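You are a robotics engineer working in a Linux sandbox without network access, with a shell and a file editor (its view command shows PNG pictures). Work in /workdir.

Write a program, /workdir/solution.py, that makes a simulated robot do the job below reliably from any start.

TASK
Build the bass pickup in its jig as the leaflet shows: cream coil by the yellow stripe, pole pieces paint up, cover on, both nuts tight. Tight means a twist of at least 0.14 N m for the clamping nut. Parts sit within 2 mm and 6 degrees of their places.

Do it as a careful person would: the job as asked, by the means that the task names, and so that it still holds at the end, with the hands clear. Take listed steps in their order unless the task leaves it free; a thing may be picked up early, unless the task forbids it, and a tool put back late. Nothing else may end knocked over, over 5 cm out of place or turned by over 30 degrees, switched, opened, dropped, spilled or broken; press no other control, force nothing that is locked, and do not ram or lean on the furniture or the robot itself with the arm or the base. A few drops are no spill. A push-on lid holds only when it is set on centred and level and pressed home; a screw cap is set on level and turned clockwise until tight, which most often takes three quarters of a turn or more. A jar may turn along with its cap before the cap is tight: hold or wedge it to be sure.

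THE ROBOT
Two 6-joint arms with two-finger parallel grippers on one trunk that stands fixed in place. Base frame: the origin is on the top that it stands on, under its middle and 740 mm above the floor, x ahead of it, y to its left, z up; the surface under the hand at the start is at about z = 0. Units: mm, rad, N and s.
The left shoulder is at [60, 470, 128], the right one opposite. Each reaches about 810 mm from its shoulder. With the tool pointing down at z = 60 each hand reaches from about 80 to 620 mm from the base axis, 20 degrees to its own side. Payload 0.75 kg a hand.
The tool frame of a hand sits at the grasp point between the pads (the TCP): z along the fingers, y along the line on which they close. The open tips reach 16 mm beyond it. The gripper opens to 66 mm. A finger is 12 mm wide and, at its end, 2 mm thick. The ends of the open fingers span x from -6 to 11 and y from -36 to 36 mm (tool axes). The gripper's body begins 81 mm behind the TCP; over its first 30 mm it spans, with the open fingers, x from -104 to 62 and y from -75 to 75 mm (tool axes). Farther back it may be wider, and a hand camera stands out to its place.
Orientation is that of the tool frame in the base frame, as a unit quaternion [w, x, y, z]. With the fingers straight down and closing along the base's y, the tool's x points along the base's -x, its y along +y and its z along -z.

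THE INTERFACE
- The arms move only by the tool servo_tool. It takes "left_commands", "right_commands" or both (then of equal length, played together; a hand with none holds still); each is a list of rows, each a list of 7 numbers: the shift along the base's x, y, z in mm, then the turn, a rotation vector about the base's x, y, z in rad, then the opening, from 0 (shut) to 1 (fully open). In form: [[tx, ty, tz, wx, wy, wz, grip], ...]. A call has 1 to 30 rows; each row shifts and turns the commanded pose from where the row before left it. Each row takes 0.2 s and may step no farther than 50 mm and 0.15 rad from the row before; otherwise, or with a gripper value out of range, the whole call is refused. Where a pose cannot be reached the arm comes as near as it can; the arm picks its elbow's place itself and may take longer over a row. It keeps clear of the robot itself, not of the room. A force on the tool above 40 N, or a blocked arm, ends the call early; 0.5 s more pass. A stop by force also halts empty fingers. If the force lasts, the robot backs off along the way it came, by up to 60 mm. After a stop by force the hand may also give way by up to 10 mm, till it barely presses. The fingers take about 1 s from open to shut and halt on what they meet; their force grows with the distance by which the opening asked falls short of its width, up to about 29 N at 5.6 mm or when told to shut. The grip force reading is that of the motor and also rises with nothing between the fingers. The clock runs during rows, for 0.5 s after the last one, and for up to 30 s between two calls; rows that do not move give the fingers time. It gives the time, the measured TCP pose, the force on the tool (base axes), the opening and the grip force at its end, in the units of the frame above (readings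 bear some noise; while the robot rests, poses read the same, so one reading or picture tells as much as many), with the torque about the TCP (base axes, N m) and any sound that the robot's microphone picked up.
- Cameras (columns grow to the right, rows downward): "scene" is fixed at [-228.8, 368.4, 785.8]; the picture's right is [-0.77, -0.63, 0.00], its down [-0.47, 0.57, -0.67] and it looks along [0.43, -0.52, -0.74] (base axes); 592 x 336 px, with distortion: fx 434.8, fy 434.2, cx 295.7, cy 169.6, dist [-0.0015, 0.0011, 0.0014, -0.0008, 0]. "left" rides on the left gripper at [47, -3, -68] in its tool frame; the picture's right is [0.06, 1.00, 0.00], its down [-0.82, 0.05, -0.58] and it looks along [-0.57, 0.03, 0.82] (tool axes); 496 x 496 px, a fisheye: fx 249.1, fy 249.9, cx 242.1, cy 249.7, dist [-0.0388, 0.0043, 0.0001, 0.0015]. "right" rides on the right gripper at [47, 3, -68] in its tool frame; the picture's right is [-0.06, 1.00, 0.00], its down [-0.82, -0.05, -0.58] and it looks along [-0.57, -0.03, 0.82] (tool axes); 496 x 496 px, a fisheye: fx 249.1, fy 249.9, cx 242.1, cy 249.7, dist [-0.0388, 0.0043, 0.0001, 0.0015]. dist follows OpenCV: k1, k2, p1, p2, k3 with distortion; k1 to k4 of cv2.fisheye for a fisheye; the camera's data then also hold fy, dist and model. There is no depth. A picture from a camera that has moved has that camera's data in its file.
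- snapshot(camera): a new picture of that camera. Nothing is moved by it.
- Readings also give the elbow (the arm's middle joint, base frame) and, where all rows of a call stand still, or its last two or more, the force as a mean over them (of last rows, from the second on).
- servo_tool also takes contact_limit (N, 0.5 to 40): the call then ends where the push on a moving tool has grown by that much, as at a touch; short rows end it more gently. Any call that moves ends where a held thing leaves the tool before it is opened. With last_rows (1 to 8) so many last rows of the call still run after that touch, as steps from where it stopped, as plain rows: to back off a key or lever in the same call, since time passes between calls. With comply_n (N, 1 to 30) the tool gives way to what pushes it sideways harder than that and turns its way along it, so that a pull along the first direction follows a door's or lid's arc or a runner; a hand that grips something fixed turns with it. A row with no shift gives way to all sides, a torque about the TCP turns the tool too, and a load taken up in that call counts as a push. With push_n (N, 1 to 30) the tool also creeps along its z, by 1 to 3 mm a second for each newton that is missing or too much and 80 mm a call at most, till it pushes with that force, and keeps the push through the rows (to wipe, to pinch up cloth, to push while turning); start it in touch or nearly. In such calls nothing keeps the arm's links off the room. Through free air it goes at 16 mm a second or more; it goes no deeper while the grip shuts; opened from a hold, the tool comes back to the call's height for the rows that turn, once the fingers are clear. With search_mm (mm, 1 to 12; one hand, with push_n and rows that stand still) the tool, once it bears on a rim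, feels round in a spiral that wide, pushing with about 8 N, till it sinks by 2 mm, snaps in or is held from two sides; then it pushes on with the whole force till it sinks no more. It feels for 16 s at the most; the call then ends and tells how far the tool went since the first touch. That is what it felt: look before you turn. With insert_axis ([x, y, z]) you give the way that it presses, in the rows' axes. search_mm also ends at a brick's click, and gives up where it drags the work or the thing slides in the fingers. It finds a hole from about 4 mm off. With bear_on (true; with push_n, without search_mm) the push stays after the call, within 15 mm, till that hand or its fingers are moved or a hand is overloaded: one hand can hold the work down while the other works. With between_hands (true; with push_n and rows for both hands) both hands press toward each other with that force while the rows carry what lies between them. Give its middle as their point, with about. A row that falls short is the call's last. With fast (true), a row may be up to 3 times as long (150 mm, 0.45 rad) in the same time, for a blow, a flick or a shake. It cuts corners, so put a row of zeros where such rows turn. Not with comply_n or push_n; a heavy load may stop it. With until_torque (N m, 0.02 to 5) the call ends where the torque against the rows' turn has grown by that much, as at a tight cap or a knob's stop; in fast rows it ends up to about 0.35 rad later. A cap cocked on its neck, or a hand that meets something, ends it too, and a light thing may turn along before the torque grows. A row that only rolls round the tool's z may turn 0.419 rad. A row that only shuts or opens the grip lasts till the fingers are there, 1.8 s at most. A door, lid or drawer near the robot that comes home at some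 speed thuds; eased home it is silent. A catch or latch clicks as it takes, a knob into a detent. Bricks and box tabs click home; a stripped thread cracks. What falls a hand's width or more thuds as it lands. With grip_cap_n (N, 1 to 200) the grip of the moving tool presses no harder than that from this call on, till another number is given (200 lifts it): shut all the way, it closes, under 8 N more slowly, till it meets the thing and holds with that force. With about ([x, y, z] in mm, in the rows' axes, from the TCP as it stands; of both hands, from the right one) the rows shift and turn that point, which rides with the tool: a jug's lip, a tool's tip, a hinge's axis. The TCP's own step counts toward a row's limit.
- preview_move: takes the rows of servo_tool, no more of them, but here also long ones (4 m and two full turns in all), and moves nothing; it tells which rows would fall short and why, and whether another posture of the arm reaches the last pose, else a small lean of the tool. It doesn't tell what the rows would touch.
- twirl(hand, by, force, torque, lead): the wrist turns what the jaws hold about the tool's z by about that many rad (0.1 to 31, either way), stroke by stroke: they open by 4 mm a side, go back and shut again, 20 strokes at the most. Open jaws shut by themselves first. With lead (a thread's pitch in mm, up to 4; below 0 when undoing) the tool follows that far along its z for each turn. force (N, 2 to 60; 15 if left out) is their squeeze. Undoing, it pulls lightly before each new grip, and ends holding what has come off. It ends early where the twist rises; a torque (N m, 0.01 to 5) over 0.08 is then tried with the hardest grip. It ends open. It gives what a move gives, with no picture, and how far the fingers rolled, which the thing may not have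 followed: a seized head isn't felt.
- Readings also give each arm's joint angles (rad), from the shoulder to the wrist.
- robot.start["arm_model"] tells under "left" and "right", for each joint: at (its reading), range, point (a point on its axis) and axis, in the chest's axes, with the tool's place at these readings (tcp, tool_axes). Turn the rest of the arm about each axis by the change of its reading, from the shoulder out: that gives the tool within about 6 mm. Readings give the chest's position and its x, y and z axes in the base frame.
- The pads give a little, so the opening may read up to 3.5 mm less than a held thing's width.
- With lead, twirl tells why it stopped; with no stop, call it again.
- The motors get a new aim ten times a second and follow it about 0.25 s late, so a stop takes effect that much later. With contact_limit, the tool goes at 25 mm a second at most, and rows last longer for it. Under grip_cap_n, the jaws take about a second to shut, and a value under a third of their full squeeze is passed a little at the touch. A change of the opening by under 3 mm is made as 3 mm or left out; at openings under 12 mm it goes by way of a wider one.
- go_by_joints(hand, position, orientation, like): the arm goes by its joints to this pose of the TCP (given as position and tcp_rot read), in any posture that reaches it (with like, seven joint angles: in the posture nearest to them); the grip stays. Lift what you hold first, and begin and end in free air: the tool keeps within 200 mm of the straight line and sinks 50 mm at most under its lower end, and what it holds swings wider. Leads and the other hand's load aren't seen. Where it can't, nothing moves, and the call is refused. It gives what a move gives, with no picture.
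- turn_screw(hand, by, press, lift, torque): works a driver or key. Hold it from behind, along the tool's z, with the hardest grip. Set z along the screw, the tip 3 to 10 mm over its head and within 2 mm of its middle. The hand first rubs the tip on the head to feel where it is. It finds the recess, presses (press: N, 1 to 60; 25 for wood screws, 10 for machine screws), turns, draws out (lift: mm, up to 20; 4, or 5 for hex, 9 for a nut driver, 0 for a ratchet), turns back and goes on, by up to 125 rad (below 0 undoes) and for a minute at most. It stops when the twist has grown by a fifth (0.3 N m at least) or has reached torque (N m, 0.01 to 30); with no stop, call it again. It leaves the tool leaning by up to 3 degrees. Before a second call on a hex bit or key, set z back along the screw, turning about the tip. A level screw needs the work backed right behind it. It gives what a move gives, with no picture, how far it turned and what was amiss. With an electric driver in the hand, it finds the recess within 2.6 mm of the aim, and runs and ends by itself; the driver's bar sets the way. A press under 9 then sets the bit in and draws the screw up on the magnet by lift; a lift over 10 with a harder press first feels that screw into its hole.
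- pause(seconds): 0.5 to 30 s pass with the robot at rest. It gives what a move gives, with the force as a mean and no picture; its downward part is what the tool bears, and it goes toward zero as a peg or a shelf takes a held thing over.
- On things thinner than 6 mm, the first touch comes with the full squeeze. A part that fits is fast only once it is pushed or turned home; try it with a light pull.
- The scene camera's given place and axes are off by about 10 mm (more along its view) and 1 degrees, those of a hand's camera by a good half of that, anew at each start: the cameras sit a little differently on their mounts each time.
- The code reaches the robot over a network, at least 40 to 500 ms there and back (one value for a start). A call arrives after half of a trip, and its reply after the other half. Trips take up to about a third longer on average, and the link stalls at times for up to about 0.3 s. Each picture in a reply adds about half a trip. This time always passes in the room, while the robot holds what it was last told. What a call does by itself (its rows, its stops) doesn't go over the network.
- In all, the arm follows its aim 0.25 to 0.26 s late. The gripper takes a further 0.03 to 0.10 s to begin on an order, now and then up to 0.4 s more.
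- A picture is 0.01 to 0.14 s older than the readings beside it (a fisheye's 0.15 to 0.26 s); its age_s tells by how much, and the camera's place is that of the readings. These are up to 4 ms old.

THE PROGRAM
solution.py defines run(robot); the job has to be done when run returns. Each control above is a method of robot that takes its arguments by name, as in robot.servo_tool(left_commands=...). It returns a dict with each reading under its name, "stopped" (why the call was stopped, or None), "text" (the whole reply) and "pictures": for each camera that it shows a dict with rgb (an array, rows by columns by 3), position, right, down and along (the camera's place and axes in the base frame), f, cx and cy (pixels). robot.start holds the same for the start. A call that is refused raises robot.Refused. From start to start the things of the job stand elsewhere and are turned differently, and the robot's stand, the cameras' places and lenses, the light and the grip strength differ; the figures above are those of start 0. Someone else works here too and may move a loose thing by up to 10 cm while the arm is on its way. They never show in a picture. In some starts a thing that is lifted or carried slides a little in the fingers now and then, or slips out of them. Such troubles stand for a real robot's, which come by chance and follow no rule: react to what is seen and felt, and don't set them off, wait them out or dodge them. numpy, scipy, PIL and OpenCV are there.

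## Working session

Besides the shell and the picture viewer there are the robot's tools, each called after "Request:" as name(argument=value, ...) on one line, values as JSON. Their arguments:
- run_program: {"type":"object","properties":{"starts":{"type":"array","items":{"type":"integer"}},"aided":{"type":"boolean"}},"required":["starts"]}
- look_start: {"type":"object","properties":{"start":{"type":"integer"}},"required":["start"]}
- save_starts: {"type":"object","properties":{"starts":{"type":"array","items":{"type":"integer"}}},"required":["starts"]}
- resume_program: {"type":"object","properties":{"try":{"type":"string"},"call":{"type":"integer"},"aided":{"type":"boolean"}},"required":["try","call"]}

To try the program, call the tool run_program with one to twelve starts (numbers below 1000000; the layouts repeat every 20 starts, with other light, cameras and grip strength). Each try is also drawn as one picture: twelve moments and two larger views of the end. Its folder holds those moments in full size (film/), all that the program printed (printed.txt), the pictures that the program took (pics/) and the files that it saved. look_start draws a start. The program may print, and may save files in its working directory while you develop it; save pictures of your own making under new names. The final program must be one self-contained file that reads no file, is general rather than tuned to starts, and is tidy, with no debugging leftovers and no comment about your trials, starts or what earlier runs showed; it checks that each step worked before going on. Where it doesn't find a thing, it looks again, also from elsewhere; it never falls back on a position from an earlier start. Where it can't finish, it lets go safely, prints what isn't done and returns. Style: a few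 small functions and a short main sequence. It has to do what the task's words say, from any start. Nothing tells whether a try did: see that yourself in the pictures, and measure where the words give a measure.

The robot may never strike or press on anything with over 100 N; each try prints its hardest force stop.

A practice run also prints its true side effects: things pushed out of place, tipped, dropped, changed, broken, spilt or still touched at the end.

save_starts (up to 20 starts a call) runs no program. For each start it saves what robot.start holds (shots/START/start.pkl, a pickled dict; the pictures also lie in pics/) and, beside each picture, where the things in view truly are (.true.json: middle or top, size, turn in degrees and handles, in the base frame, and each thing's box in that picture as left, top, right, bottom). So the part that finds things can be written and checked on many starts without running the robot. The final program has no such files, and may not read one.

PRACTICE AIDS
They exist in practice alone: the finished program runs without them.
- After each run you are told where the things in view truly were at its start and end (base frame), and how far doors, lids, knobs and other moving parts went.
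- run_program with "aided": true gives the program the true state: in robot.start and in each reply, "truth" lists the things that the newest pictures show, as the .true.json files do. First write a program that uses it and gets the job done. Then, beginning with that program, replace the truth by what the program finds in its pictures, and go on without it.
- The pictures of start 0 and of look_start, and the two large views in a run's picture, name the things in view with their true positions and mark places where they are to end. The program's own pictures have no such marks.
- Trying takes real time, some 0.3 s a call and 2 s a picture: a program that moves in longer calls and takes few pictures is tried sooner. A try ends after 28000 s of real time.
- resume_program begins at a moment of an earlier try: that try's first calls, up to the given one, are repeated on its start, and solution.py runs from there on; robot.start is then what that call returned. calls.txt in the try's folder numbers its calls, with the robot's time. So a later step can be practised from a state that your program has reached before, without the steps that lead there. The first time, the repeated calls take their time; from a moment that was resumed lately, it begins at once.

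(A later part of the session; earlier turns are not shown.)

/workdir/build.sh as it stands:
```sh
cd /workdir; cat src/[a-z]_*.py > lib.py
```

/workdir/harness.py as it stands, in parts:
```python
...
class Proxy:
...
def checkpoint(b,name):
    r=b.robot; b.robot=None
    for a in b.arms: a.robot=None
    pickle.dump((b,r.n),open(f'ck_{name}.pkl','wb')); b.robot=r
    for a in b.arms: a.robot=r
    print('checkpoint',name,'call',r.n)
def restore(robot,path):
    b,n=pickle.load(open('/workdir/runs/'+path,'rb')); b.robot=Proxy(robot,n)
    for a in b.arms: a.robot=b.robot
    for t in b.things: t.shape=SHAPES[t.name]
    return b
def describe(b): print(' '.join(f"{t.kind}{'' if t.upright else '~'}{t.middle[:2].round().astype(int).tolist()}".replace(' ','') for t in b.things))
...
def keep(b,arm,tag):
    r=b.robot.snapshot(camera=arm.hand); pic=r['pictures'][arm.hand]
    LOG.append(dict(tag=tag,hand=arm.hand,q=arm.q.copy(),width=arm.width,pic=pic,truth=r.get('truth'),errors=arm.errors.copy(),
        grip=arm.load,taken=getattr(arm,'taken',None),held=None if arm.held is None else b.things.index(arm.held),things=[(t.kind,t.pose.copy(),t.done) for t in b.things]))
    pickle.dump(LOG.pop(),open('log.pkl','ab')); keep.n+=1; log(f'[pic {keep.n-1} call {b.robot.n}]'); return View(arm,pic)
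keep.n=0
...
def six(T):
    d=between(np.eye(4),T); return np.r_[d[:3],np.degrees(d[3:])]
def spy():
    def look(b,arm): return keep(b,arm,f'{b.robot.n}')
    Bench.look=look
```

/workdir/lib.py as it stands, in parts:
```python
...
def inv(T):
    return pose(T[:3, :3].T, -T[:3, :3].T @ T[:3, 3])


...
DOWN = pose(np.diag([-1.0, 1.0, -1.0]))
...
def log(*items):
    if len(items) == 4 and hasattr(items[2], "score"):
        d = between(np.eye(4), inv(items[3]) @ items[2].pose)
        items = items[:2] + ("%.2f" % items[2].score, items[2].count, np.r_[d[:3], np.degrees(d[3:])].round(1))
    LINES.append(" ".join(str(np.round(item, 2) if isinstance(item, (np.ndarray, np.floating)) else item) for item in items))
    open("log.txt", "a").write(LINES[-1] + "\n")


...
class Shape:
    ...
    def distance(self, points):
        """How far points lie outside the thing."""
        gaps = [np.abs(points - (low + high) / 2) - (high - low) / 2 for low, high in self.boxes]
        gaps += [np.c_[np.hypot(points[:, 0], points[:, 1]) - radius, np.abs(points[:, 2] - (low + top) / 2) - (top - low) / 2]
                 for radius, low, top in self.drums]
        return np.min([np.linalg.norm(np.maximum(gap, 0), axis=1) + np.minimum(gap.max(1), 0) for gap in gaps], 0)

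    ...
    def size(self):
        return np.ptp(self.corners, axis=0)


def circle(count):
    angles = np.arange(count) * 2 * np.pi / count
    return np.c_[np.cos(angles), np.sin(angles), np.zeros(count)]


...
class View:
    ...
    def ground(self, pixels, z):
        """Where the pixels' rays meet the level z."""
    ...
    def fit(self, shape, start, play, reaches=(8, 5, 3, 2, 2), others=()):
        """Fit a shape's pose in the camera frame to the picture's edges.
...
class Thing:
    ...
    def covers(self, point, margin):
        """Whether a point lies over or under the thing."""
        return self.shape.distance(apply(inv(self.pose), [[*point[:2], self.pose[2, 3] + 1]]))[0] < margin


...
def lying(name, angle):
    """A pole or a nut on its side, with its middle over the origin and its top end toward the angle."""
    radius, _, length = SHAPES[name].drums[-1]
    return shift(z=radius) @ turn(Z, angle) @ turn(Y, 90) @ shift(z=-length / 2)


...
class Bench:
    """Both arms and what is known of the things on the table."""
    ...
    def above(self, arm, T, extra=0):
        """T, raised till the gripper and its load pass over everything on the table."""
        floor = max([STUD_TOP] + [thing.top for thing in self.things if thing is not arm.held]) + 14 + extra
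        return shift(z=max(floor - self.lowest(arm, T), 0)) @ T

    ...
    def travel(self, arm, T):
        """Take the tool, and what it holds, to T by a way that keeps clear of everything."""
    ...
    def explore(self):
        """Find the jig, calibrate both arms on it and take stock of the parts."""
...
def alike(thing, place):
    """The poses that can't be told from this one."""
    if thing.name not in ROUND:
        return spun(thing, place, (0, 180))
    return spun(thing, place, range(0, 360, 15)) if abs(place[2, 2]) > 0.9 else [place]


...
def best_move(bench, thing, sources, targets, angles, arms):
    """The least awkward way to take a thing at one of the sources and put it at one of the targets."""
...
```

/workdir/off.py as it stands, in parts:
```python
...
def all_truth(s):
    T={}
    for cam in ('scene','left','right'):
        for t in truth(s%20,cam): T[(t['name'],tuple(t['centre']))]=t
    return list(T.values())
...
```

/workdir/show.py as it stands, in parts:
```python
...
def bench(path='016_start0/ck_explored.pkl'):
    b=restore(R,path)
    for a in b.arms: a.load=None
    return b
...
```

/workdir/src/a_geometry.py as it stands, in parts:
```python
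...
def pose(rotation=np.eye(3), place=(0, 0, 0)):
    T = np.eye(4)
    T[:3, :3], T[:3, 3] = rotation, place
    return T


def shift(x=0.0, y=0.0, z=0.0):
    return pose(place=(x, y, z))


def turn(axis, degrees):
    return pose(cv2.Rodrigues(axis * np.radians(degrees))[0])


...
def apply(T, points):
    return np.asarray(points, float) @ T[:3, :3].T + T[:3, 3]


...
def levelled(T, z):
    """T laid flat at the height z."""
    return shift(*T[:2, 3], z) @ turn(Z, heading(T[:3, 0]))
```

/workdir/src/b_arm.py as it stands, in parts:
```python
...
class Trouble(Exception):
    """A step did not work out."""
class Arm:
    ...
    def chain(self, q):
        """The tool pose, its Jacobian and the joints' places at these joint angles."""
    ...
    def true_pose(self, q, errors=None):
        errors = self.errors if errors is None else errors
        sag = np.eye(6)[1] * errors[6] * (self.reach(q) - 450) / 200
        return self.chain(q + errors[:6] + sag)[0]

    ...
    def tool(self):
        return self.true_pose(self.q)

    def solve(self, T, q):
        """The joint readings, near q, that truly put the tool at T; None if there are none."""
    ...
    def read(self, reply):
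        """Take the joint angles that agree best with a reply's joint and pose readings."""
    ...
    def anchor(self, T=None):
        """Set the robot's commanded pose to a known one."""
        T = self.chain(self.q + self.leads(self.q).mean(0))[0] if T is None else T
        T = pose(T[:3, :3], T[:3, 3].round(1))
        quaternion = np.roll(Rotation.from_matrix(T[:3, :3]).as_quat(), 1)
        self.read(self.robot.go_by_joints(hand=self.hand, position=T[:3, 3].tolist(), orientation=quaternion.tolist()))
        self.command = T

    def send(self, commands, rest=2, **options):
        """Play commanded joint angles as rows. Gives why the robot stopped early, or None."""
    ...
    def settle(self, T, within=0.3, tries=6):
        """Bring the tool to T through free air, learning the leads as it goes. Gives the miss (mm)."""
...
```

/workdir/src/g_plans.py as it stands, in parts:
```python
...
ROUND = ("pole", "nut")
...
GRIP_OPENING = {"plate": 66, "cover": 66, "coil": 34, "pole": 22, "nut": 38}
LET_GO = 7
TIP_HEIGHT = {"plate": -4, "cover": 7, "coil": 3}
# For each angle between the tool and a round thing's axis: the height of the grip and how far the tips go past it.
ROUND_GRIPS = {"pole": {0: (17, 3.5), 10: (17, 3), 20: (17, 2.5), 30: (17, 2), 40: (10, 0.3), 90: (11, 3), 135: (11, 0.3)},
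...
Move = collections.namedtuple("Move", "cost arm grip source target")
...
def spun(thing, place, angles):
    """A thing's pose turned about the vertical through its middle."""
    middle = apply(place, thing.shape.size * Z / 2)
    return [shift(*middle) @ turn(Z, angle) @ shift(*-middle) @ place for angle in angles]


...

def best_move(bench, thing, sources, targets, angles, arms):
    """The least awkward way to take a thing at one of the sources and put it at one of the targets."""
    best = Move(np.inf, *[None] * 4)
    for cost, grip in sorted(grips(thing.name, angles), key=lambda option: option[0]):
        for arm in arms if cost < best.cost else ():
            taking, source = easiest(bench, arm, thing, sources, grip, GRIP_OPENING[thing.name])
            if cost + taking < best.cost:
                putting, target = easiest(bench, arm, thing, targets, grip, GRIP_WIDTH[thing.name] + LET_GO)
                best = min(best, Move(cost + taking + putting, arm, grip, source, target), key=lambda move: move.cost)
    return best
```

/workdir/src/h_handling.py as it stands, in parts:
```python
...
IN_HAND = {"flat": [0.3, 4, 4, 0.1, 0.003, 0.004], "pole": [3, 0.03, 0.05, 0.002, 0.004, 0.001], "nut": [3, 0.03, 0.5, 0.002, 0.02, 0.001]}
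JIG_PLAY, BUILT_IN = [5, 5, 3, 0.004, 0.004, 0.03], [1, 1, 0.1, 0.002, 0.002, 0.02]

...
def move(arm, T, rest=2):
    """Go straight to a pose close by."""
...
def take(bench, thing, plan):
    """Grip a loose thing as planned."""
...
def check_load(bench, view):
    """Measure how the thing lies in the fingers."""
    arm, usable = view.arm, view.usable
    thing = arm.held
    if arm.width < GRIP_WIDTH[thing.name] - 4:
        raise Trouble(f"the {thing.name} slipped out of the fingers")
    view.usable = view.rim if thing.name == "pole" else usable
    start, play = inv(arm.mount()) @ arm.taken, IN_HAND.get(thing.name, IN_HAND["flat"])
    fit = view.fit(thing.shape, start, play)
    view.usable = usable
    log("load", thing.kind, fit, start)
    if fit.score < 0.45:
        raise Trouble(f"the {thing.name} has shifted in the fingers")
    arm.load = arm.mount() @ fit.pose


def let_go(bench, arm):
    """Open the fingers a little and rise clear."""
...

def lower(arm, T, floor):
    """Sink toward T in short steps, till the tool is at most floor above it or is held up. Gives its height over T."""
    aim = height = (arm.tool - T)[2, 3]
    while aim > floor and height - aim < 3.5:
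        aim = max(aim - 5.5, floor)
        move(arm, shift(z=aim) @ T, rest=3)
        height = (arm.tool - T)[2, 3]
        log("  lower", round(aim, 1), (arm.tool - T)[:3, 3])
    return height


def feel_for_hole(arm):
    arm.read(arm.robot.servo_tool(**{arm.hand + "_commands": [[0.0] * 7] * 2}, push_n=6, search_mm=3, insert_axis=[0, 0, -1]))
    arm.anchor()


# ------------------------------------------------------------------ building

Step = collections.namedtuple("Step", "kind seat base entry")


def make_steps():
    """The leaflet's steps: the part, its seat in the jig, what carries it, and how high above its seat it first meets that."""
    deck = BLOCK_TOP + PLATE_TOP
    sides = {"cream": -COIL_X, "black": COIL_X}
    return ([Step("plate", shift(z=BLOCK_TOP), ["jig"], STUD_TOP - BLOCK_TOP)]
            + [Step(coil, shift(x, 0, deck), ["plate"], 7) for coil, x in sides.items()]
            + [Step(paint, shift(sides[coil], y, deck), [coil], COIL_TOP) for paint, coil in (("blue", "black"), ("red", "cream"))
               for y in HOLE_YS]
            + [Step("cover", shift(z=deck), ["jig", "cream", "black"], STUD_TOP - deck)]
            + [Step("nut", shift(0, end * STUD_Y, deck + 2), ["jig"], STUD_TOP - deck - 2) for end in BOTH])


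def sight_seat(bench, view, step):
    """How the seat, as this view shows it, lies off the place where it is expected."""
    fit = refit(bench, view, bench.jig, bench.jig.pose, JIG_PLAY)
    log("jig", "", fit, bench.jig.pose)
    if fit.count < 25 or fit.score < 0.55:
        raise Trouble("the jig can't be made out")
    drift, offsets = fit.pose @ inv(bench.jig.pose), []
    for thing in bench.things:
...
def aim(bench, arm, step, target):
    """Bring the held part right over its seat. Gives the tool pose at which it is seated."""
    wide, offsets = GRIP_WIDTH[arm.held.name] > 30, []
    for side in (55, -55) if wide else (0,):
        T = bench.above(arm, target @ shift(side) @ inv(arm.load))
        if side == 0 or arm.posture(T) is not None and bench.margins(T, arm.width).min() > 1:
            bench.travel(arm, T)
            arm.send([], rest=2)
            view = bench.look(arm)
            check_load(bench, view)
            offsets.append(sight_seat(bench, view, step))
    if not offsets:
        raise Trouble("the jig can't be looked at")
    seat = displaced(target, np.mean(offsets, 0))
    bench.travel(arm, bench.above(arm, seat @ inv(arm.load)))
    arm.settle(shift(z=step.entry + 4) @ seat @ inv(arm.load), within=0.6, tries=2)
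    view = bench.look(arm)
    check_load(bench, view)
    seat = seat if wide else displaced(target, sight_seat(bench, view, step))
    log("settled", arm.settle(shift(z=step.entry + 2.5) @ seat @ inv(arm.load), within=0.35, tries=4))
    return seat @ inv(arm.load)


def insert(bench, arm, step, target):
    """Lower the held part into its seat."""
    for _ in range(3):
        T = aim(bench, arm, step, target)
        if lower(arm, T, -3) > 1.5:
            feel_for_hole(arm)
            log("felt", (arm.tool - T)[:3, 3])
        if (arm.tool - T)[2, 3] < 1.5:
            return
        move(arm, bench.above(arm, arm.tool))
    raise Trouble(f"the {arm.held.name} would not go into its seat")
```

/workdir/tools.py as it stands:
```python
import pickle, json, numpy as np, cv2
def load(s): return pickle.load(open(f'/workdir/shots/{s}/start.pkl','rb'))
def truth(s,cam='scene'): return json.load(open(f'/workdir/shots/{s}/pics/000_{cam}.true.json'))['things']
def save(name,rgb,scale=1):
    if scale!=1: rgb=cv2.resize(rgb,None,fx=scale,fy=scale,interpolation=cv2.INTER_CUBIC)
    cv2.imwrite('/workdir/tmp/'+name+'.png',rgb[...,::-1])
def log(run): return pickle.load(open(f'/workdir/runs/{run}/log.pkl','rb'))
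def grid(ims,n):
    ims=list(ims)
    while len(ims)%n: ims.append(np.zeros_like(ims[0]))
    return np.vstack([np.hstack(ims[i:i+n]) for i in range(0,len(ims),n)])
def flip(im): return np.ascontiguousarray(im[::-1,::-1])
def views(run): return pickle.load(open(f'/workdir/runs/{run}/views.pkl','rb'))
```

```bash
cd /workdir && python - <<'EOF'
import re
s=open('src/h_handling.py').read()
a=s.index('def lower(arm, T, floor):'); b=s.index('# ------------------------------------------------------------------ building')
s=s[:a]+'''def lower(arm, T, floor):
    """Sink toward T in short steps, till the tool is at most floor above it or is held up. Gives its height over T."""
    aim = height = (arm.tool - T)[2, 3]
    while aim > floor and height - aim < 3.5:
        aim = max(aim - 5.5, floor)
        move(arm, shift(z=aim) @ T, rest=3)
        height = (arm.tool - T)[2, 3]
        log("  lower", round(aim, 1), (arm.tool - T)[:3, 3])
    return height


def swung(arm, q, z):
    """The posture q with the shoulder alone turned to put the tool at the height z."""
    return q + SHOULDER * (z - arm.true_pose(q)[2, 3]) / arm.chain(q)[1][2, 1]


def line_up(arm, T):
    """Hover so that the shoulder's arc, the arm's steadiest move, leads down through T."""
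    hover = arm.true_pose(swung(arm, arm.solve(T, arm.q), T[2, 3] + 3.5))
    for count in range(8):
        miss = (arm.true_pose(swung(arm, arm.q, T[2, 3])) - T)[:2, 3]
        if np.linalg.norm(miss) < 0.25 + 0.05 * count and abs((arm.tool - hover)[2, 3]) < 2:
            break
        arm.settle(hover, within=0, tries=1)
    log("  lined up", count, miss, (arm.tool - T)[2, 3])


def dip(arm, T):
    """Swing down a little past T, where a part meets its opening, and stir it there till it sinks. Gives whether it did."""
    leads = arm.leads(arm.q)
    command = swung(arm, arm.q, T[2, 3] - DIP) + np.where(SHOULDER, leads[1], leads.mean(0))
    arm.send([command], rest=3)
    log("  dip", (arm.tool - T)[:3, 3], np.array(arm.reply[arm.hand + "_ft_force"]))
    sideways = np.linalg.pinv(arm.chain(arm.q)[1][:2] * WRIST)
    for radius in (1.5, 2.2, 2.9, 3.6):
        if (arm.tool - T)[2, 3] < 1.5 - DIP:
            break
        arm.send([command + sideways @ (radius * way[:2]) for way in circle(9)], rest=2)
        log("  stir", radius, (arm.tool - T)[:3, 3], np.array(arm.reply[arm.hand + "_ft_force"]))
    return (arm.tool - T)[2, 3] < 1.5 - DIP


'''+s[b:]
s=s.replace('JIG_PLAY, BUILT_IN =','SHOULDER, WRIST, DIP = np.eye(6)[1], np.array([0, 0, 0, 1, 1, 0]), 4.0\nJIG_PLAY, BUILT_IN =')
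s=s.replace('if fit.score < 0.45:','if fit.score < 0.3:')
s=s.replace('''    log("settled", arm.settle(shift(z=step.entry + 2.5) @ seat @ inv(arm.load), within=0.35, tries=4))
''','')
a=s.index('def insert(')
s=s[:a]+'''def insert(bench, arm, step, target):
    """Lower the held part into its seat."""
    for _ in range(3):
        T = aim(bench, arm, step, target)
        line_up(arm, shift(z=step.entry) @ T)
        if dip(arm, shift(z=step.entry) @ T):
            T[:2, 3] = arm.tool[:2, 3]
            if lower(arm, T, -2.5) < 1.5:
                return
        move(arm, bench.above(arm, arm.tool))
    raise Trouble(f"the {arm.held.name} would not go into its seat")
'''
open('src/h_handling.py','w').write(s)
EOF
sh build.sh
cat > solution.py <<'EOF'
import sys; sys.path.insert(0,'/workdir')
from harness import *
spy()
def run(robot):
    b=Bench(Proxy(robot)); b.explore(); describe(b); checkpoint(b,'explored')
    for k,step in enumerate(make_steps()[:12]):
        seat=b.jig.pose@step.seat
        opts=[(best_move(b,t,alike(t,t.pose),alike(t,seat),(0,30),b.arms),t) for t in b.things if t.kind==step.kind and not t.done and t.upright]
        if not opts: continue
        plan,t=min(opts,key=lambda o:o[0].cost)
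        if plan.arm is None: print('no plan',step.kind); continue
        log('STEP',k,step.kind,plan.arm.hand,round(plan.cost,1),'call',b.robot.n)
        if t.kind=='plate': b.things.append(Thing('stand',levelled(t.pose,0)))
        take(b,t,plan); insert(b,plan.arm,step,plan.target); let_go(b,plan.arm); t.done=True; t.pose=plan.target
        b.look(plan.arm); checkpoint(b,f's{k}')
EOF
```

```text
(no output)
```

Request:
run_program(starts=[0], aided=true)

```text
start 0: the program crashed; ended at 226 s after 131 calls; force stops 0; side effects: none; picture: runs/031_start0/film.png
truly, at the start (base frame, mm): pickup baseplate middle [233.0, 185.0, 18.0], turned -90.0 degrees; pickup coil middle [416.0, 22.0, 6.0], turned 140.0 degrees; pole piece middle [73.0, -230.0, 10.0], turned -43.0 degrees; pole piece middle [144.0, -315.0, 10.0], turned 14.0 degrees; pole piece middle [153.0, -176.0, 10.0], turned 116.0 degrees; pole piece middle [191.0, -347.0, 10.0], turned -127.0 degrees; pickup coil middle [317.0, 140.0, 6.0], turned 90.0 degrees; pole piece middle [173.0, -229.0, 10.0], turned 5.0 degrees; pole piece middle [222.0, -330.0, 14.0], turned -90.0 degrees; pole piece middle [205.0, -193.0, 10.0], turned 113.0 degrees; pole piece middle [114.0, -221.0, 10.0], turned 143.0 degrees; pickup cover middle [426.0, 152.0, 10.0], turned -117.0 degrees; clamping nut middle [379.0, -98.0, 11.0], turned -174.0 degrees; clamping nut middle [330.0, -231.0, 11.0], turned 122.0 degrees; leaflet middle [602.0, -106.0, 133.0], turned -90.0 degrees
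truly, at the end (base frame, mm): pickup baseplate middle [263.0, -50.0, 32.0], turned -90.0 degrees; pickup coil middle [361.0, 6.0, 9.0], turned 106.0 degrees; pole piece middle [73.0, -230.0, 10.0], turned -43.0 degrees; pole piece middle [144.0, -315.0, 10.0], turned 14.0 degrees; pole piece middle [153.0, -176.0, 10.0], turned 116.0 degrees; pole piece middle [191.0, -347.0, 10.0], turned -127.0 degrees; pickup coil middle [317.0, 140.0, 6.0], turned 90.0 degrees; pole piece middle [173.0, -229.0, 10.0], turned 5.0 degrees; pole piece middle [222.0, -330.0, 14.0], turned -90.0 degrees; pole piece middle [205.0, -193.0, 10.0], turned 113.0 degrees; pole piece middle [114.0, -221.0, 10.0], turned 143.0 degrees; pickup cover middle [426.0, 152.0, 10.0], turned -117.0 degrees; clamping nut middle [379.0, -98.0, 11.0], turned -174.0 degrees; clamping nut middle [330.0, -231.0, 11.0], turned 122.0 degrees; leaflet middle [602.0, -106.0, 133.0], turned -90.0 degrees
jig[264,-51] cream[416,22] rack[240,-284] plate[232,184] cover[426,152] black[317,139] red[155,-176] red[193,-347] red[147,-315] red[75,-232] blue[206,-193] blue[174,-229] blue[115,-221] blue[224,-330] nut~[382,-98] nut~[330,-228]
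checkpoint explored call 80
checkpoint s0 call 117
  [call 130] servo_tool stopped: stopped in row 6 (left hand): the held thing left the tool; the commanded pose is now the measured one
Traceback (most recent call last):
  File "solution.py", line 14, in run
    take(b,t,plan); insert(b,plan.arm,step,plan.target); let_go(b,plan.arm); t.done=True; t.pose=plan.target
                    ~~~~~~^^^^^^^^^^^^^^^^^^^^^^^^^^^^^
  File "/workdir/lib.py", line 1155, in insert
    T = aim(bench, arm, step, target)
  File "/workdir/lib.py", line 1136, in aim
    bench.travel(arm, T)
    ~~~~~~~~~~~~^^^^^^^^
  File "/workdir/lib.py", line 807, in travel
    raise Trouble("the arm met something on its way")
lib.Trouble: the arm met something on its way
```

```bash
cd /workdir && cat runs/031_start0/log.txt; tail -14 runs/031_start0/calls.txt | cut -c1-260
```

```text
[pic 0 call 8]
[pic 1 call 11]
[pic 2 call 14]
[pic 3 call 17]
[pic 4 call 20]
[pic 5 call 23]
[pic 6 call 26]
[pic 7 call 29]
[pic 8 call 32]
[pic 9 call 35]
[pic 10 call 39]
[pic 11 call 42]
[pic 12 call 45]
[pic 13 call 48]
[pic 14 call 51]
[pic 15 call 54]
[pic 16 call 57]
[pic 17 call 60]
[pic 18 call 64]
[pic 19 call 67]
[pic 20 call 70]
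[pic 21 call 73]
[pic 22 call 77]
[pic 23 call 80]
STEP 0 plate left 3.5 call 80
[pic 24 call 83]
track plate 0.91 145 [-0.7  0.2 -0.6  0.1 -0.  -0. ]
[pic 25 call 85]
track plate 0.82 124 [-0.4  0.   0.3 -0.1  0.  -0.1]
[pic 26 call 95]
load plate 0.75 101 [ 0.  -0.1  0.1  0.3 -0.  -0.1]
jig  0.98 57 [ 0.2 -0.  -0.4  0.   0.  -0.2]
[pic 27 call 98]
load plate 0.73 98 [ 0.   0.1  0.4 -0.1 -0.1 -0.1]
jig  0.96 107 [ 0.  -0.3 -0.1 -0.  -0.   0.1]
[pic 28 call 103]
load plate 0.71 94 [-0.2 -0.1  0.6 -0.3  0.  -0.2]
  lined up 5 [0.04 0.37] 2.89
  dip [ 0.09  0.41 -1.26] [-0.4  1.7  5.3]
  stir 1.5 [ 0.19  0.19 -6.  ] [-4.3  9.4 -0.4]
  lower 5.5 [ 0.74 -0.26  7.77]
  lower 0.0 [ 0.15 -0.82  0.61]
  lower -2.5 [ 0.13 -0.74  0.6 ]
[pic 29 call 117]
STEP 1 cream left 8.0 call 117
[pic 30 call 120]
track cream 1.00 134 [ 0.   1.5 -0.3 -0.1  0.  -0.2]
[pic 31 call 122]
track cream 0.96 128 [ 0.1 -0.  -0.2 -0.1  0.   0.1]
118 209.1 s servo_tool
119 210.2 s servo_tool
120 210.3 s snapshot
121 212.1 s servo_tool
122 212.2 s snapshot
123 213.7 s servo_tool
124 215.4 s servo_tool
125 217.0 s servo_tool
126 218.7 s servo_tool
127 219.9 s servo_tool
128 221.0 s servo_tool
129 222.5 s servo_tool
130 224.8 s servo_tool
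131 225.7 s go_by_joints
```

View /workdir/runs/031_start0/film.png

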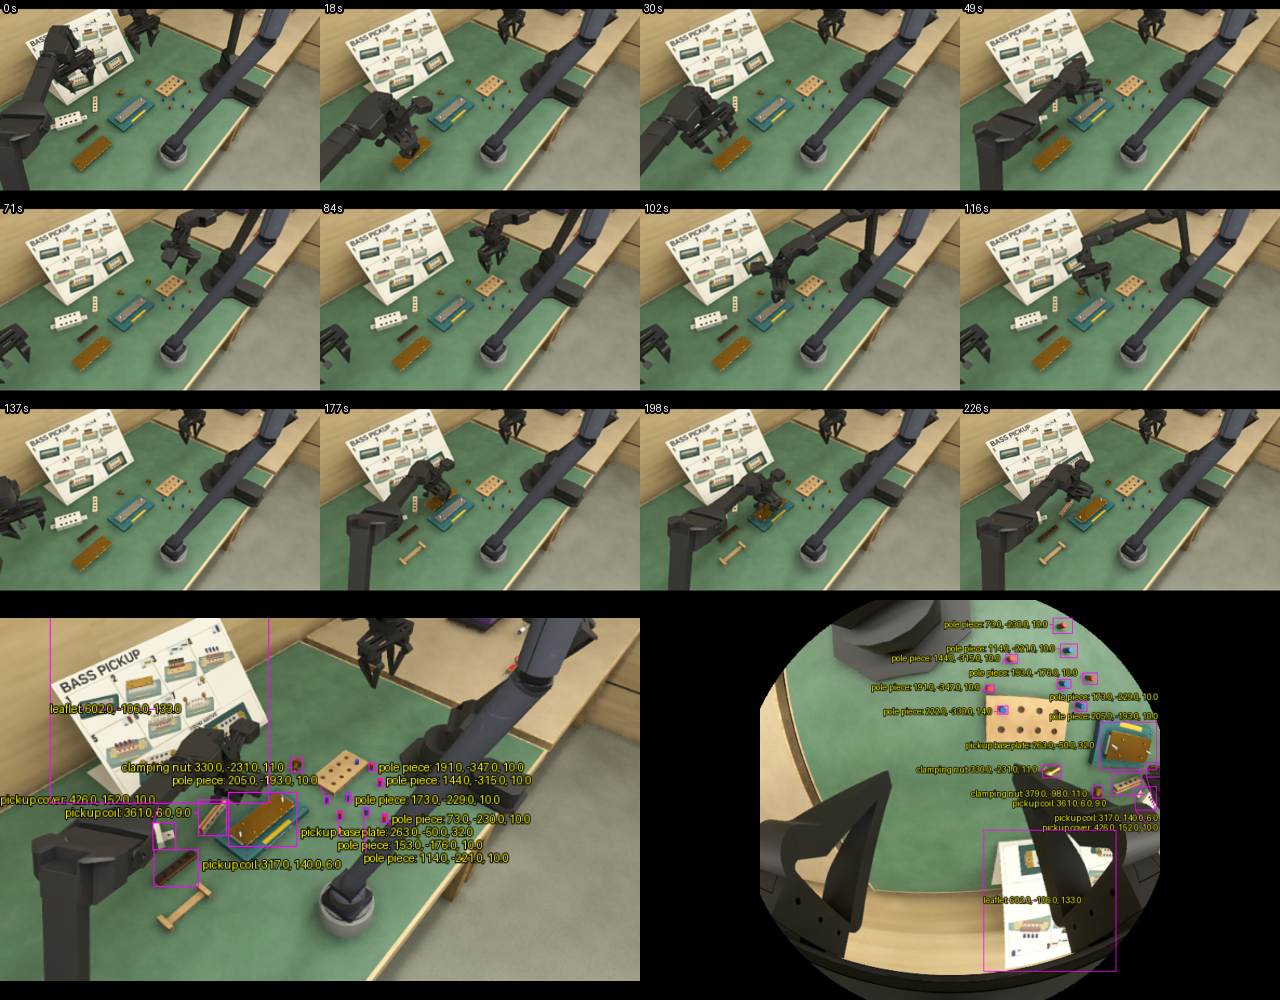

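```bash
cd /workdir && ls runs/031_start0 runs/031_start0/film && export OMP_NUM_THREADS=1 && python show.py 031_start0 29,30,31 && python - <<'EOF'
import sys; sys.path.insert(0,'/workdir')
from show import *
b=bench('031_start0/ck_s0.pkl')
t=[t for t in b.things if t.kind=='cream'][0]; step=make_steps()[1]
p=best_move(b,t,alike(t,t.pose),alike(t,b.jig.pose@step.seat),(0,30),b.arms)
print(p.cost,six(p.source@p.grip),(p.source@p.grip)[:3,2],six(p.target@p.grip))
EOF
```

```text
runs/031_start0:
calls.txt
ck_explored.pkl
ck_s0.pkl
film
film.png
log.pkl
log.txt
pics
printed.txt
solution.py

runs/031_start0/film:
00_0s.png
01_18s.png
02_30s.png
03_49s.png
04_71s.png
05_84s.png
06_102s.png
07_116s.png
08_137s.png
09_177s.png
10_198s.png
11_226s.png
7.974383987590366 [414.68  23.25  20.48  56.38 155.85  -7.42] [ 0.2  -0.17 -0.97] [247.12 -49.56  50.48 119.05 119.48 -15.67]
```

View /workdir/tmp/s.png

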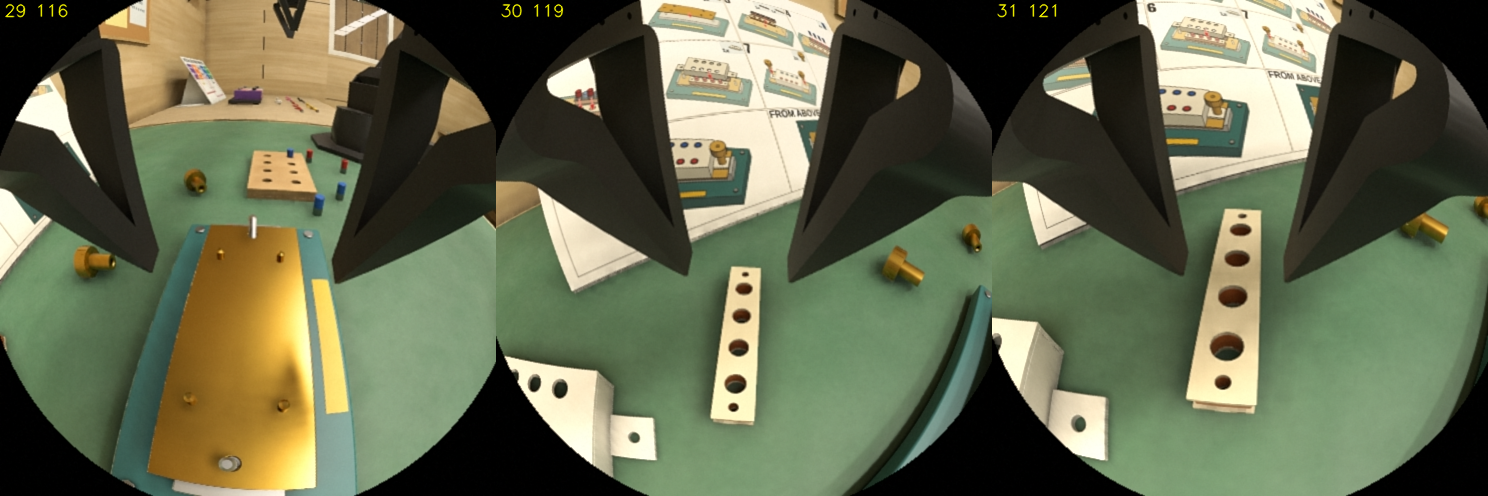

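```bash
cd /workdir && cat > solution.py <<'EOF'
import sys; sys.path.insert(0,'/workdir')
from harness import *
spy()
def run(robot):
    b=restore(robot,'031_start0/ck_s0.pkl'); a=b.arms[0]; print(robot.start['text'][:600]); a.read(robot.start); a.anchor(); a.opening=40
    for x,y,ang in ((360,0,16),(330,6,-70),(360,10,100)):
        b.travel(a,shift(x,y,75)@turn(Z,ang)@DOWN); a.send([],rest=3); b.look(a)
    print([t for t in b.robot.truth if 'coil' in t['name']])
EOF
```

```text
(no output)
```

Request:
resume_program(try="031_start0", call=130, aided=true)

```text
start 0: the program ran to its end; ended at 243 s after 10 calls; force stops 0; side effects: none; picture: runs/032_start0/film.png
truly, at the start (base frame, mm): pickup baseplate middle [233.0, 185.0, 18.0], turned -90.0 degrees; pickup coil middle [416.0, 22.0, 6.0], turned 140.0 degrees; pole piece middle [73.0, -230.0, 10.0], turned -43.0 degrees; pole piece middle [144.0, -315.0, 10.0], turned 14.0 degrees; pole piece middle [153.0, -176.0, 10.0], turned 116.0 degrees; pole piece middle [191.0, -347.0, 10.0], turned -127.0 degrees; pickup coil middle [317.0, 140.0, 6.0], turned 90.0 degrees; pole piece middle [173.0, -229.0, 10.0], turned 5.0 degrees; pole piece middle [222.0, -330.0, 14.0], turned -90.0 degrees; pole piece middle [205.0, -193.0, 10.0], turned 113.0 degrees; pole piece middle [114.0, -221.0, 10.0], turned 143.0 degrees; pickup cover middle [426.0, 152.0, 10.0], turned -117.0 degrees; clamping nut middle [379.0, -98.0, 11.0], turned -174.0 degrees; clamping nut middle [330.0, -231.0, 11.0], turned 122.0 degrees; leaflet middle [602.0, -106.0, 133.0], turned -90.0 degrees
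truly, at the end (base frame, mm): pickup baseplate middle [263.0, -50.0, 32.0], turned -90.0 degrees; pickup coil middle [361.0, 6.0, 9.0], turned 106.0 degrees; pole piece middle [73.0, -230.0, 10.0], turned -43.0 degrees; pole piece middle [144.0, -315.0, 10.0], turned 14.0 degrees; pole piece middle [153.0, -176.0, 10.0], turned 116.0 degrees; pole piece middle [191.0, -347.0, 10.0], turned -127.0 degrees; pickup coil middle [317.0, 140.0, 6.0], turned 90.0 degrees; pole piece middle [173.0, -229.0, 10.0], turned 5.0 degrees; pole piece middle [222.0, -330.0, 14.0], turned -90.0 degrees; pole piece middle [205.0, -193.0, 10.0], turned 113.0 degrees; pole piece middle [114.0, -221.0, 10.0], turned 143.0 degrees; pickup cover middle [426.0, 152.0, 10.0], turned -117.0 degrees; clamping nut middle [379.0, -98.0, 11.0], turned -174.0 degrees; clamping nut middle [330.0, -231.0, 11.0], turned 122.0 degrees; leaflet middle [602.0, -106.0, 133.0], turned -90.0 degrees
time: 224.8
left_position: [302.5, -28.2, 80.9]
left_tcp_rot: [0.113, 0.619, 0.776, -0.053]
left_ft_force: [0.3, 0.2, 0.5]
left_ft_torque: [0.18, 0.01, -0.03]
left_gripper_width: 0.0
left_finger_force: 20.7
left_joint angles: [1.119, 0.578, 0.0, 1.236, -0.002, 1.08, -0.23]
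left_elbow: [153.0, 278.0, 347.0]
right_position: [224.7, -402.5, 221.3]
right_tcp_rot: [-0.009, -0.004, 1.0, 0.004]
right_ft_force: [0.3, -1.1, 0.2]
right_ft_torque: [0.0, 0.04, 0.0]
right_gripper_width: 66.0
right_finger_force: 0.1
right_joint angles: [0.374, -0.597, 0.0, 2.129, 0.014, 1.621, 0.365]
right_elbow: [-51.0, -5
[{'name': 'pickup coil', 'centre': [361.0, 6.0, 9.0], 'size': [92.0, 18.0, 12.0], 'yaw': 106.0, 'tilt': 90, 'foot_top_z': [0.0, 18.0]}, {'name': 'pickup coil', 'centre': [317.0, 140.0, 6.0], 'size': [92.0, 18.0, 12.0], 'yaw': 90.0, 'tilt': 0, 'foot_top_z': [0.0, 12.0]}]
```

```bash
cd /workdir && export OMP_NUM_THREADS=1 && python show.py 032_start0 0,1,2
```

```text
(no output)
```

View /workdir/tmp/s.png

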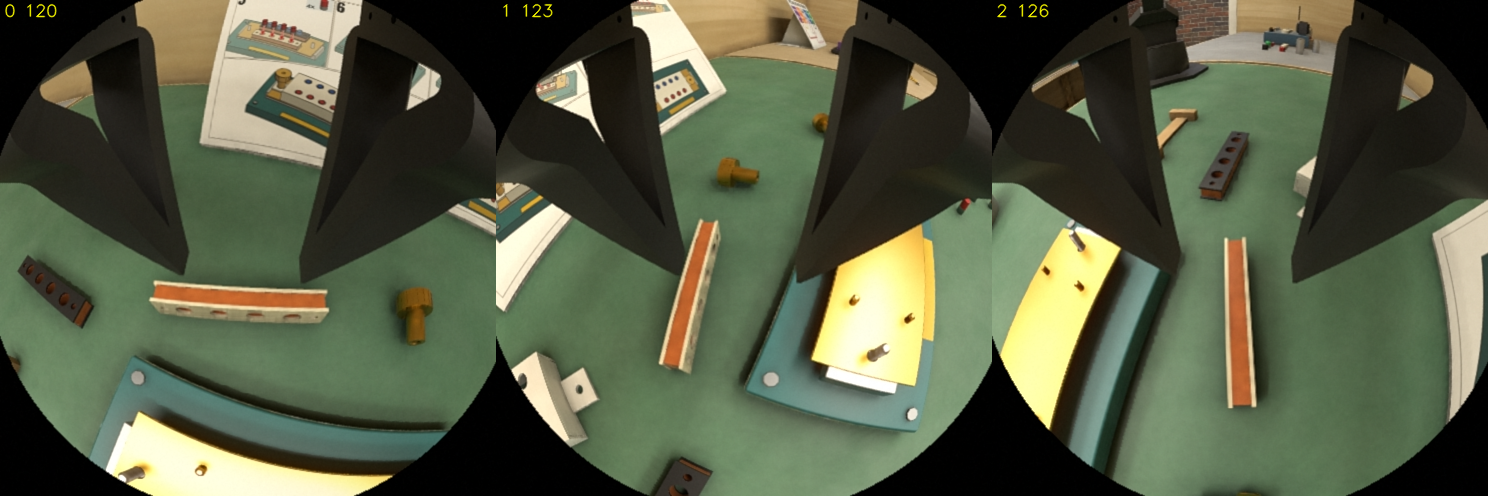

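```bash
cd /workdir && python - <<'EOF'
s=open('src/g_plans.py').read()
s=s.replace('''def best_move(bench, thing, sources, targets, angles, arms):''','''def best_move(bench, thing, sources, targets, angles):''')
s=s.replace("for arm in arms if cost < best.cost else ():","for arm in bench.arms if cost < best.cost else ():")
s+='''

def free_spots(bench, thing, near):
    """Places on the table with room for a thing, those closest to near first."""
    spots = np.array([(x, y, 5.0) for x in range(130, 420, 40) for y in range(-320, 321, 40)])
    obstacles = bench.bodies + [(other.shape, other.pose) for other in bench.things if other is not thing]
    room = np.min([bench.ground.room(spots) - 20] + [shape.distance(apply(inv(place), spots)) for shape, place in obstacles], 0)
    spots = spots[room > thing.shape.size.max() / 2 + 25]
    return [shift(x, y) for x, y, _ in sorted(spots, key=lambda spot: np.linalg.norm(spot - near))]


def next_move(bench, thing, seat):
    """A part's move into its seat, or else to a free spot and an attitude from which it gets there more easily."""
    sources, seats, seating = alike(thing, thing.pose), alike(thing, seat), (0, 0 if thing.name == "nut" else 30)
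    best = best_move(bench, thing, sources, seats, seating) if thing.upright else Move(np.inf, *[None] * 4)
    for spot in free_spots(bench, thing, (seat[:3, 3] + thing.middle) / 2)[:24]:
        standing = spun(thing, spot, range(0, 360, 15))
        onward = DETOUR + (best_move(bench, thing, standing, seats, seating).cost if best.cost > DETOUR else 0)
        if onward < best.cost:
            first = best_move(bench, thing, sources, standing, (0, 30) if thing.upright else (35, 50))
            best = min(best, first._replace(cost=first.cost + onward), key=lambda move: move.cost)
        if onward + DETOUR < best.cost and thing.name in ROUND and not thing.upright:
            second = best_move(bench, thing, spun(thing, spot @ lying(thing.name, 0), range(0, 360, 30)), standing, (35, 50))
            first = best_move(bench, thing, sources, [second.source], (90, 135)) if second.arm else second
            best = min(best, first._replace(cost=first.cost + second.cost + onward + DETOUR), key=lambda move: move.cost)
    return best
'''
s=s.replace('LET_GO = 7\n','LET_GO = 7\nDETOUR = 20  # the cost of setting a part down and taking it anew\n')
open('src/g_plans.py','w').write(s)
EOF
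sh build.sh; cat > plan_all.py <<'EOF'
from show import *
from off import all_truth
import json
b=bench('031_start0/ck_explored.pkl')
print(all_truth(6))
EOF
export OMP_NUM_THREADS=1; python plan_all.py; ls runs/013_start26
```

```text
[{'name': 'pickup baseplate', 'centre': [233.0, 185.0, 18.0], 'size': [146.0, 57.0, 8.0], 'yaw': -90.0, 'tilt': 0, 'foot_top_z': [14.0, 22.0], 'box': [405, 75, 488, 148]}, {'name': 'pickup coil', 'centre': [280.0, 81.0, 6.0], 'size': [92.0, 18.0, 12.0], 'yaw': 173.0, 'tilt': 0, 'foot_top_z': [0.0, 12.0], 'box': [373, 85, 429, 161]}, {'name': 'pole piece', 'centre': [297.0, -226.0, 5.0], 'size': [10.0, 10.0, 20.0], 'yaw': 93.0, 'tilt': 90, 'foot_top_z': [-1.0, 10.0], 'box': [180, 114, 192, 131]}, {'name': 'pole piece', 'centre': [108.0, -327.0, 10.0], 'size': [10.0, 10.0, 20.0], 'yaw': -88.0, 'tilt': 0, 'foot_top_z': [0.0, 20.0], 'box': [93, 3, 118, 22]}, {'name': 'pole piece', 'centre': [166.0, -201.0, 10.0], 'size': [10.0, 10.0, 20.0], 'yaw': -10.0, 'tilt': 0, 'foot_top_z': [0.0, 20.0], 'box': [193, 21, 206, 32]}, {'name': 'pole piece', 'centre': [222.0, -300.0, 14.0], 'size': [10.0, 10.0, 20.0], 'yaw': 134.0, 'tilt': 0, 'foot_top_z': [4.0, 24.0], 'box': [118, 74, 131, 84]}, {'name': 'pickup coil', 'centre': [268.0, 339.0, 6.0], 'size': [92.0, 18.0, 12.0], 'yaw': 155.0, 'tilt': 0, 'foot_top_z': [0.0, 12.0], 'box': [462, 110, 508, 180]}, {'name': 'pole piece', 'centre': [346.0, -77.0, 10.0], 'size': [10.0, 10.0, 20.0], 'yaw': -162.0, 'tilt': 0, 'foot_top_z': [0.0, 20.0], 'box': [296, 150, 306, 162]}, {'name': 'pole piece', 'centre': [77.0, -249.0, 10.0], 'size': [10.0, 10.0, 20.0], 'yaw': -102.0, 'tilt': 0, 'foot_top_z': [0.0, 20.0]}, {'name': 'pole piece', 'centre': [180.0, -158.0, 10.0], 'size': [10.0, 10.0, 20.0], 'yaw': 106.0, 'tilt':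 0, 'foot_top_z': [0.0, 20.0], 'box': [232, 29, 240, 39]}, {'name': 'pole piece', 'centre': [254.0, -300.0, 14.0], 'size': [10.0, 10.0, 20.0], 'yaw': -90.0, 'tilt': 0, 'foot_top_z': [4.0, 24.0], 'box': [120, 96, 133, 106]}, {'name': 'pickup cover', 'centre': [376.0, 272.0, 10.0], 'size': [146.0, 57.0, 20.0], 'yaw': 79.0, 'tilt': 0, 'foot_top_z': [0.0, 20.0], 'box': [434, 166, 482, 215]}, {'name': 'clamping nut', 'centre': [433.0, -166.0, 15.0], 'size': [22.0, 22.0, 30.0], 'yaw': -109.0, 'tilt': 0, 'foot_top_z': [0.0, 30.0], 'box': [227, 207, 245, 228]}, {'name': 'clamping nut', 'centre': [403.0, -268.0, 11.0], 'size': [22.0, 22.0, 30.0], 'yaw': -140.0, 'tilt': 90, 'foot_top_z': [0.0, 22.0], 'box': [153, 188, 178, 213]}, {'name': 'leaflet', 'centre': [590.0, -115.0, 133.0], 'size': [420.0, 193.0, 265.0], 'yaw': -81.0, 'tilt': 0, 'foot_top_z': [0.0, 265.0], 'box': [130, 235, 405, 432]}]
calls.txt
film
film.png
pics
printed.txt
solution.py
views.pkl
```

```bash
cd /workdir && python - <<'EOF'
s=open('src/h_handling.py').read()
s=s.replace('''def swung(arm''','''def put_down(bench, arm, target):
    """Set the held thing on the table."""
    bench.travel(arm, bench.above(arm, target @ inv(arm.load)))
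    arm.send([], rest=2)
    check_load(bench, bench.look(arm))
    arm.settle(shift(z=5) @ target @ inv(arm.load), within=1, tries=3)
    lower(arm, target @ inv(arm.load), -1.5)
    thing = arm.held
    let_go(bench, arm)
    thing.pose = shift(*(thing.pose - target)[:2, 3]) @ target


def swung(arm''')
s+='''

def fetch(bench, step):
    """Get a part for this step into a hand, the right way up. Gives the move that seats it."""
    seat = bench.jig.pose @ step.seat
    for _ in range(4):
        parts = [thing for thing in bench.things if thing.kind == step.kind and not thing.done]
        plans = [(next_move(bench, part, seat), part) for part in [part for part in parts if part.upright] or parts]
        plan, part = min(plans, key=lambda option: option[0].cost, default=(None, None))
        if plan is None or plan.arm is None:
            raise Trouble(f"no {step.kind} part is in sight and in reach")
        log("FETCH", step.kind, plan.arm.hand, round(plan.cost, 1), part.middle, "to", plan.target[:3, 3], "lean", round(np.degrees(np.arccos(-(plan.source @ plan.grip)[2, 2]))))
        take(bench, part, plan)
        if bench.jig.covers(plan.target[:3, 3], 0):
            return plan
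        put_down(bench, plan.arm, plan.target)
    raise Trouble(f"the {step.kind} part could not be brought into a good position")
'''
open('src/h_handling.py','w').write(s)
EOF
sh build.sh
cat > solution.py <<'EOF'
import sys; sys.path.insert(0,'/workdir')
from harness import *
spy()
def run(robot):
    b=Bench(Proxy(robot)); b.explore(); describe(b); checkpoint(b,'explored')
    for k,step in enumerate(make_steps()[:13]):
        log('STEP',k,'call',b.robot.n)
        if step.kind=='plate': b.things+=[Thing('stand',levelled(t.pose,0)) for t in b.things if t.kind=='plate']
        plan=fetch(b,step); t=plan.arm.held
        if k==12: b.plan=plan; checkpoint(b,'nut'); return
        insert(b,plan.arm,step,plan.target); let_go(b,plan.arm); t.done=True; t.pose=plan.target
        b.look(plan.arm); checkpoint(b,f's{k}')
EOF
python - <<'EOF'
s=open('/workdir/harness.py').read()
s=s.replace("    print('checkpoint',name,'call',r.n)","    log('checkpoint',name,'call',r.n)")
s=s.replace("log(f'[pic {keep.n-1} call {b.robot.n}]'); ","LINES.append(''); open('log.txt','a').write(f'[{keep.n-1}] '); ")
open('/workdir/harness.py','w').write(s)
EOF
```

```text
(no output)
```

Request:
run_program(starts=[1,2], aided=true)

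```text
start 1: the program crashed; ended at 679 s after 455 calls; force stops 0; side effects: none; picture: runs/033_start1/film.png
truly, at the start (base frame, mm): pickup baseplate middle [233.0, 185.0, 18.0], turned -90.0 degrees; pickup coil middle [315.0, 151.0, 6.0], turned 119.0 degrees; pole piece middle [125.0, -104.0, 10.0], turned -19.0 degrees; pole piece middle [76.0, -249.0, 10.0], turned 90.0 degrees; pole piece middle [109.0, -248.0, 10.0], turned 130.0 degrees; pole piece middle [254.0, -330.0, 14.0], turned -90.0 degrees; pickup coil middle [252.0, 338.0, 6.0], turned 152.0 degrees; pole piece middle [82.0, -173.0, 10.0], turned 87.0 degrees; pole piece middle [222.0, -330.0, 14.0], turned -90.0 degrees; pole piece middle [416.0, -167.0, 10.0], turned -14.0 degrees; pole piece middle [172.0, -212.0, 10.0], turned 78.0 degrees; pickup cover middle [402.0, 151.0, 10.0], turned -81.0 degrees; clamping nut middle [381.0, -65.0, 11.0], turned 66.0 degrees; clamping nut middle [314.0, -234.0, 11.0], turned -64.0 degrees; leaflet middle [590.0, 4.0, 133.0], turned -97.0 degrees
truly, at the end (base frame, mm): pickup baseplate middle [263.0, -51.0, 32.0], turned 90.0 degrees; pickup coil middle [246.0, -51.0, 36.0], turned -90.0 degrees; pole piece middle [246.0, -60.0, 40.0], turned 25.0 degrees; pole piece middle [246.0, -22.0, 40.0], turned 119.0 degrees; pole piece middle [246.0, -79.0, 40.0], turned 114.0 degrees; pole piece middle [246.0, -42.0, 40.0], turned -15.0 degrees; pickup coil middle [279.0, -51.0, 36.0], turned -90.0 degrees; pole piece middle [279.0, -60.0, 40.0], turned 132.0 degrees; pole piece middle [279.0, -22.0, 40.0], turned -31.0 degrees; pole piece middle [279.0, -41.0, 40.0], turned -14.0 degrees; pole piece middle [279.0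, -79.0, 40.0], turned 63.0 degrees; pickup cover middle [263.0, -51.0, 40.0], turned -90.0 degrees; clamping nut middle [381.0, -65.0, 11.0], turned 66.0 degrees; clamping nut middle [314.0, -234.0, 11.0], turned -64.0 degrees; leaflet middle [590.0, 4.0, 133.0], turned -97.0 degrees
jig[269,-53] rack[243,-287] cover[409,147] cream[322,148] black[259,334] plate[240,182] red[131,-106] red[256,-333] red[113,-249] red[81,-250] blue[177,-214] blue[420,-170] blue[86,-174] blue[227,-332] nut~[316,-225] nut~[387,-68]
Traceback (most recent call last):
  File "solution.py", line 9, in run
    plan=fetch(b,step); t=plan.arm.held
  File "/workdir/lib.py", line 1214, in fetch
    take(bench, part, plan)
    ~~~~^^^^^^^^^^^^^^^^^^^
  File "/workdir/lib.py", line 1036, in take
    track(bench, arm, thing)
    ~~~~~^^^^^^^^^^^^^^^^^^^
  File "/workdir/lib.py", line 1025, in track
    raise Trouble(f"the {thing.name} is no longer where it was")
lib.Trouble: the nut is no longer where it was

start 2: the program crashed; ended at 744 s after 439 calls; force stops 0; side effects: none; picture: runs/033_start2/film.png
truly, at the start (base frame, mm): pickup baseplate middle [133.0, 235.0, 18.0], turned -90.0 degrees; pickup coil middle [199.0, 164.0, 6.0], turned 75.0 degrees; pole piece middle [52.0, -145.0, 10.0], turned 166.0 degrees; pole piece middle [64.0, -103.0, 10.0], turned -132.0 degrees; pole piece middle [190.0, -291.0, 10.0], turned 159.0 degrees; pickup coil middle [371.0, 310.0, 6.0], turned -79.0 degrees; pole piece middle [101.0, -330.0, 10.0], turned -108.0 degrees; pole piece middle [277.0, -50.0, 10.0], turned 15.0 degrees; pickup cover middle [293.0, 170.0, 10.0], turned -63.0 degrees; clamping nut middle [337.0, -83.0, 11.0], turned 99.0 degrees; clamping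 nut middle [363.0, -287.0, 11.0], turned -49.0 degrees; leaflet middle [487.0, 4.0, 133.0], turned -87.0 degrees
truly, at the end (base frame, mm): pickup baseplate middle [163.0, 0.0, 32.0], turned -90.0 degrees; pickup coil middle [146.0, 0.0, 36.0], turned 90.0 degrees; pole piece middle [147.0, 29.0, 40.0], turned -100.0 degrees; pole piece middle [146.0, -28.0, 40.0], turned -178.0 degrees; pole piece middle [146.0, 10.0, 40.0], turned 18.0 degrees; pole piece middle [146.0, -9.0, 40.0], turned -139.0 degrees; pickup coil middle [179.0, 0.0, 36.0], turned 90.0 degrees; pole piece middle [179.0, 10.0, 40.0], turned 78.0 degrees; pole piece middle [179.0, 29.0, 40.0], turned 85.0 degrees; pole piece middle [179.0, -28.0, 40.0], turned 30.0 degrees; pole piece middle [179.0, -9.0, 40.0], turned -117.0 degrees; pickup cover middle [163.0, 0.0, 40.0], turned -90.0 degrees; clamping nut middle [337.0, -83.0, 11.0], turned 99.0 degrees; clamping nut middle [363.0, -287.0, 11.0], turned -49.0 degrees; leaflet middle [487.0, 4.0, 133.0], turned -87.0 degrees
jig[157,0] cream[192,163] rack[133,-235] cover[288,169] plate[126,234] black[367,309] red[59,-103] red[47,-145] red[29,-76] red[187,-290] blue[271,-50] blue[18,-146] blue[96,-331] blue[11,-206] nut~[330,-84] nut~[361,-287]
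Traceback (most recent call last):
  File "solution.py", line 9, in run
    plan=fetch(b,step); t=plan.arm.held
  File "/workdir/lib.py", line 1214, in fetch
    take(bench, part, plan)
    ~~~~^^^^^^^^^^^^^^^^^^^
  File "/workdir/lib.py", line 1036, in take
    track(bench, arm, thing)
    ~~~~~^^^^^^^^^^^^^^^^^^^
  File "/workdir/lib.py", line 1025, in track
    raise Trouble(f"the {thing.name} is no longer where it was")
lib.Trouble: the nut is no longer where it was
```

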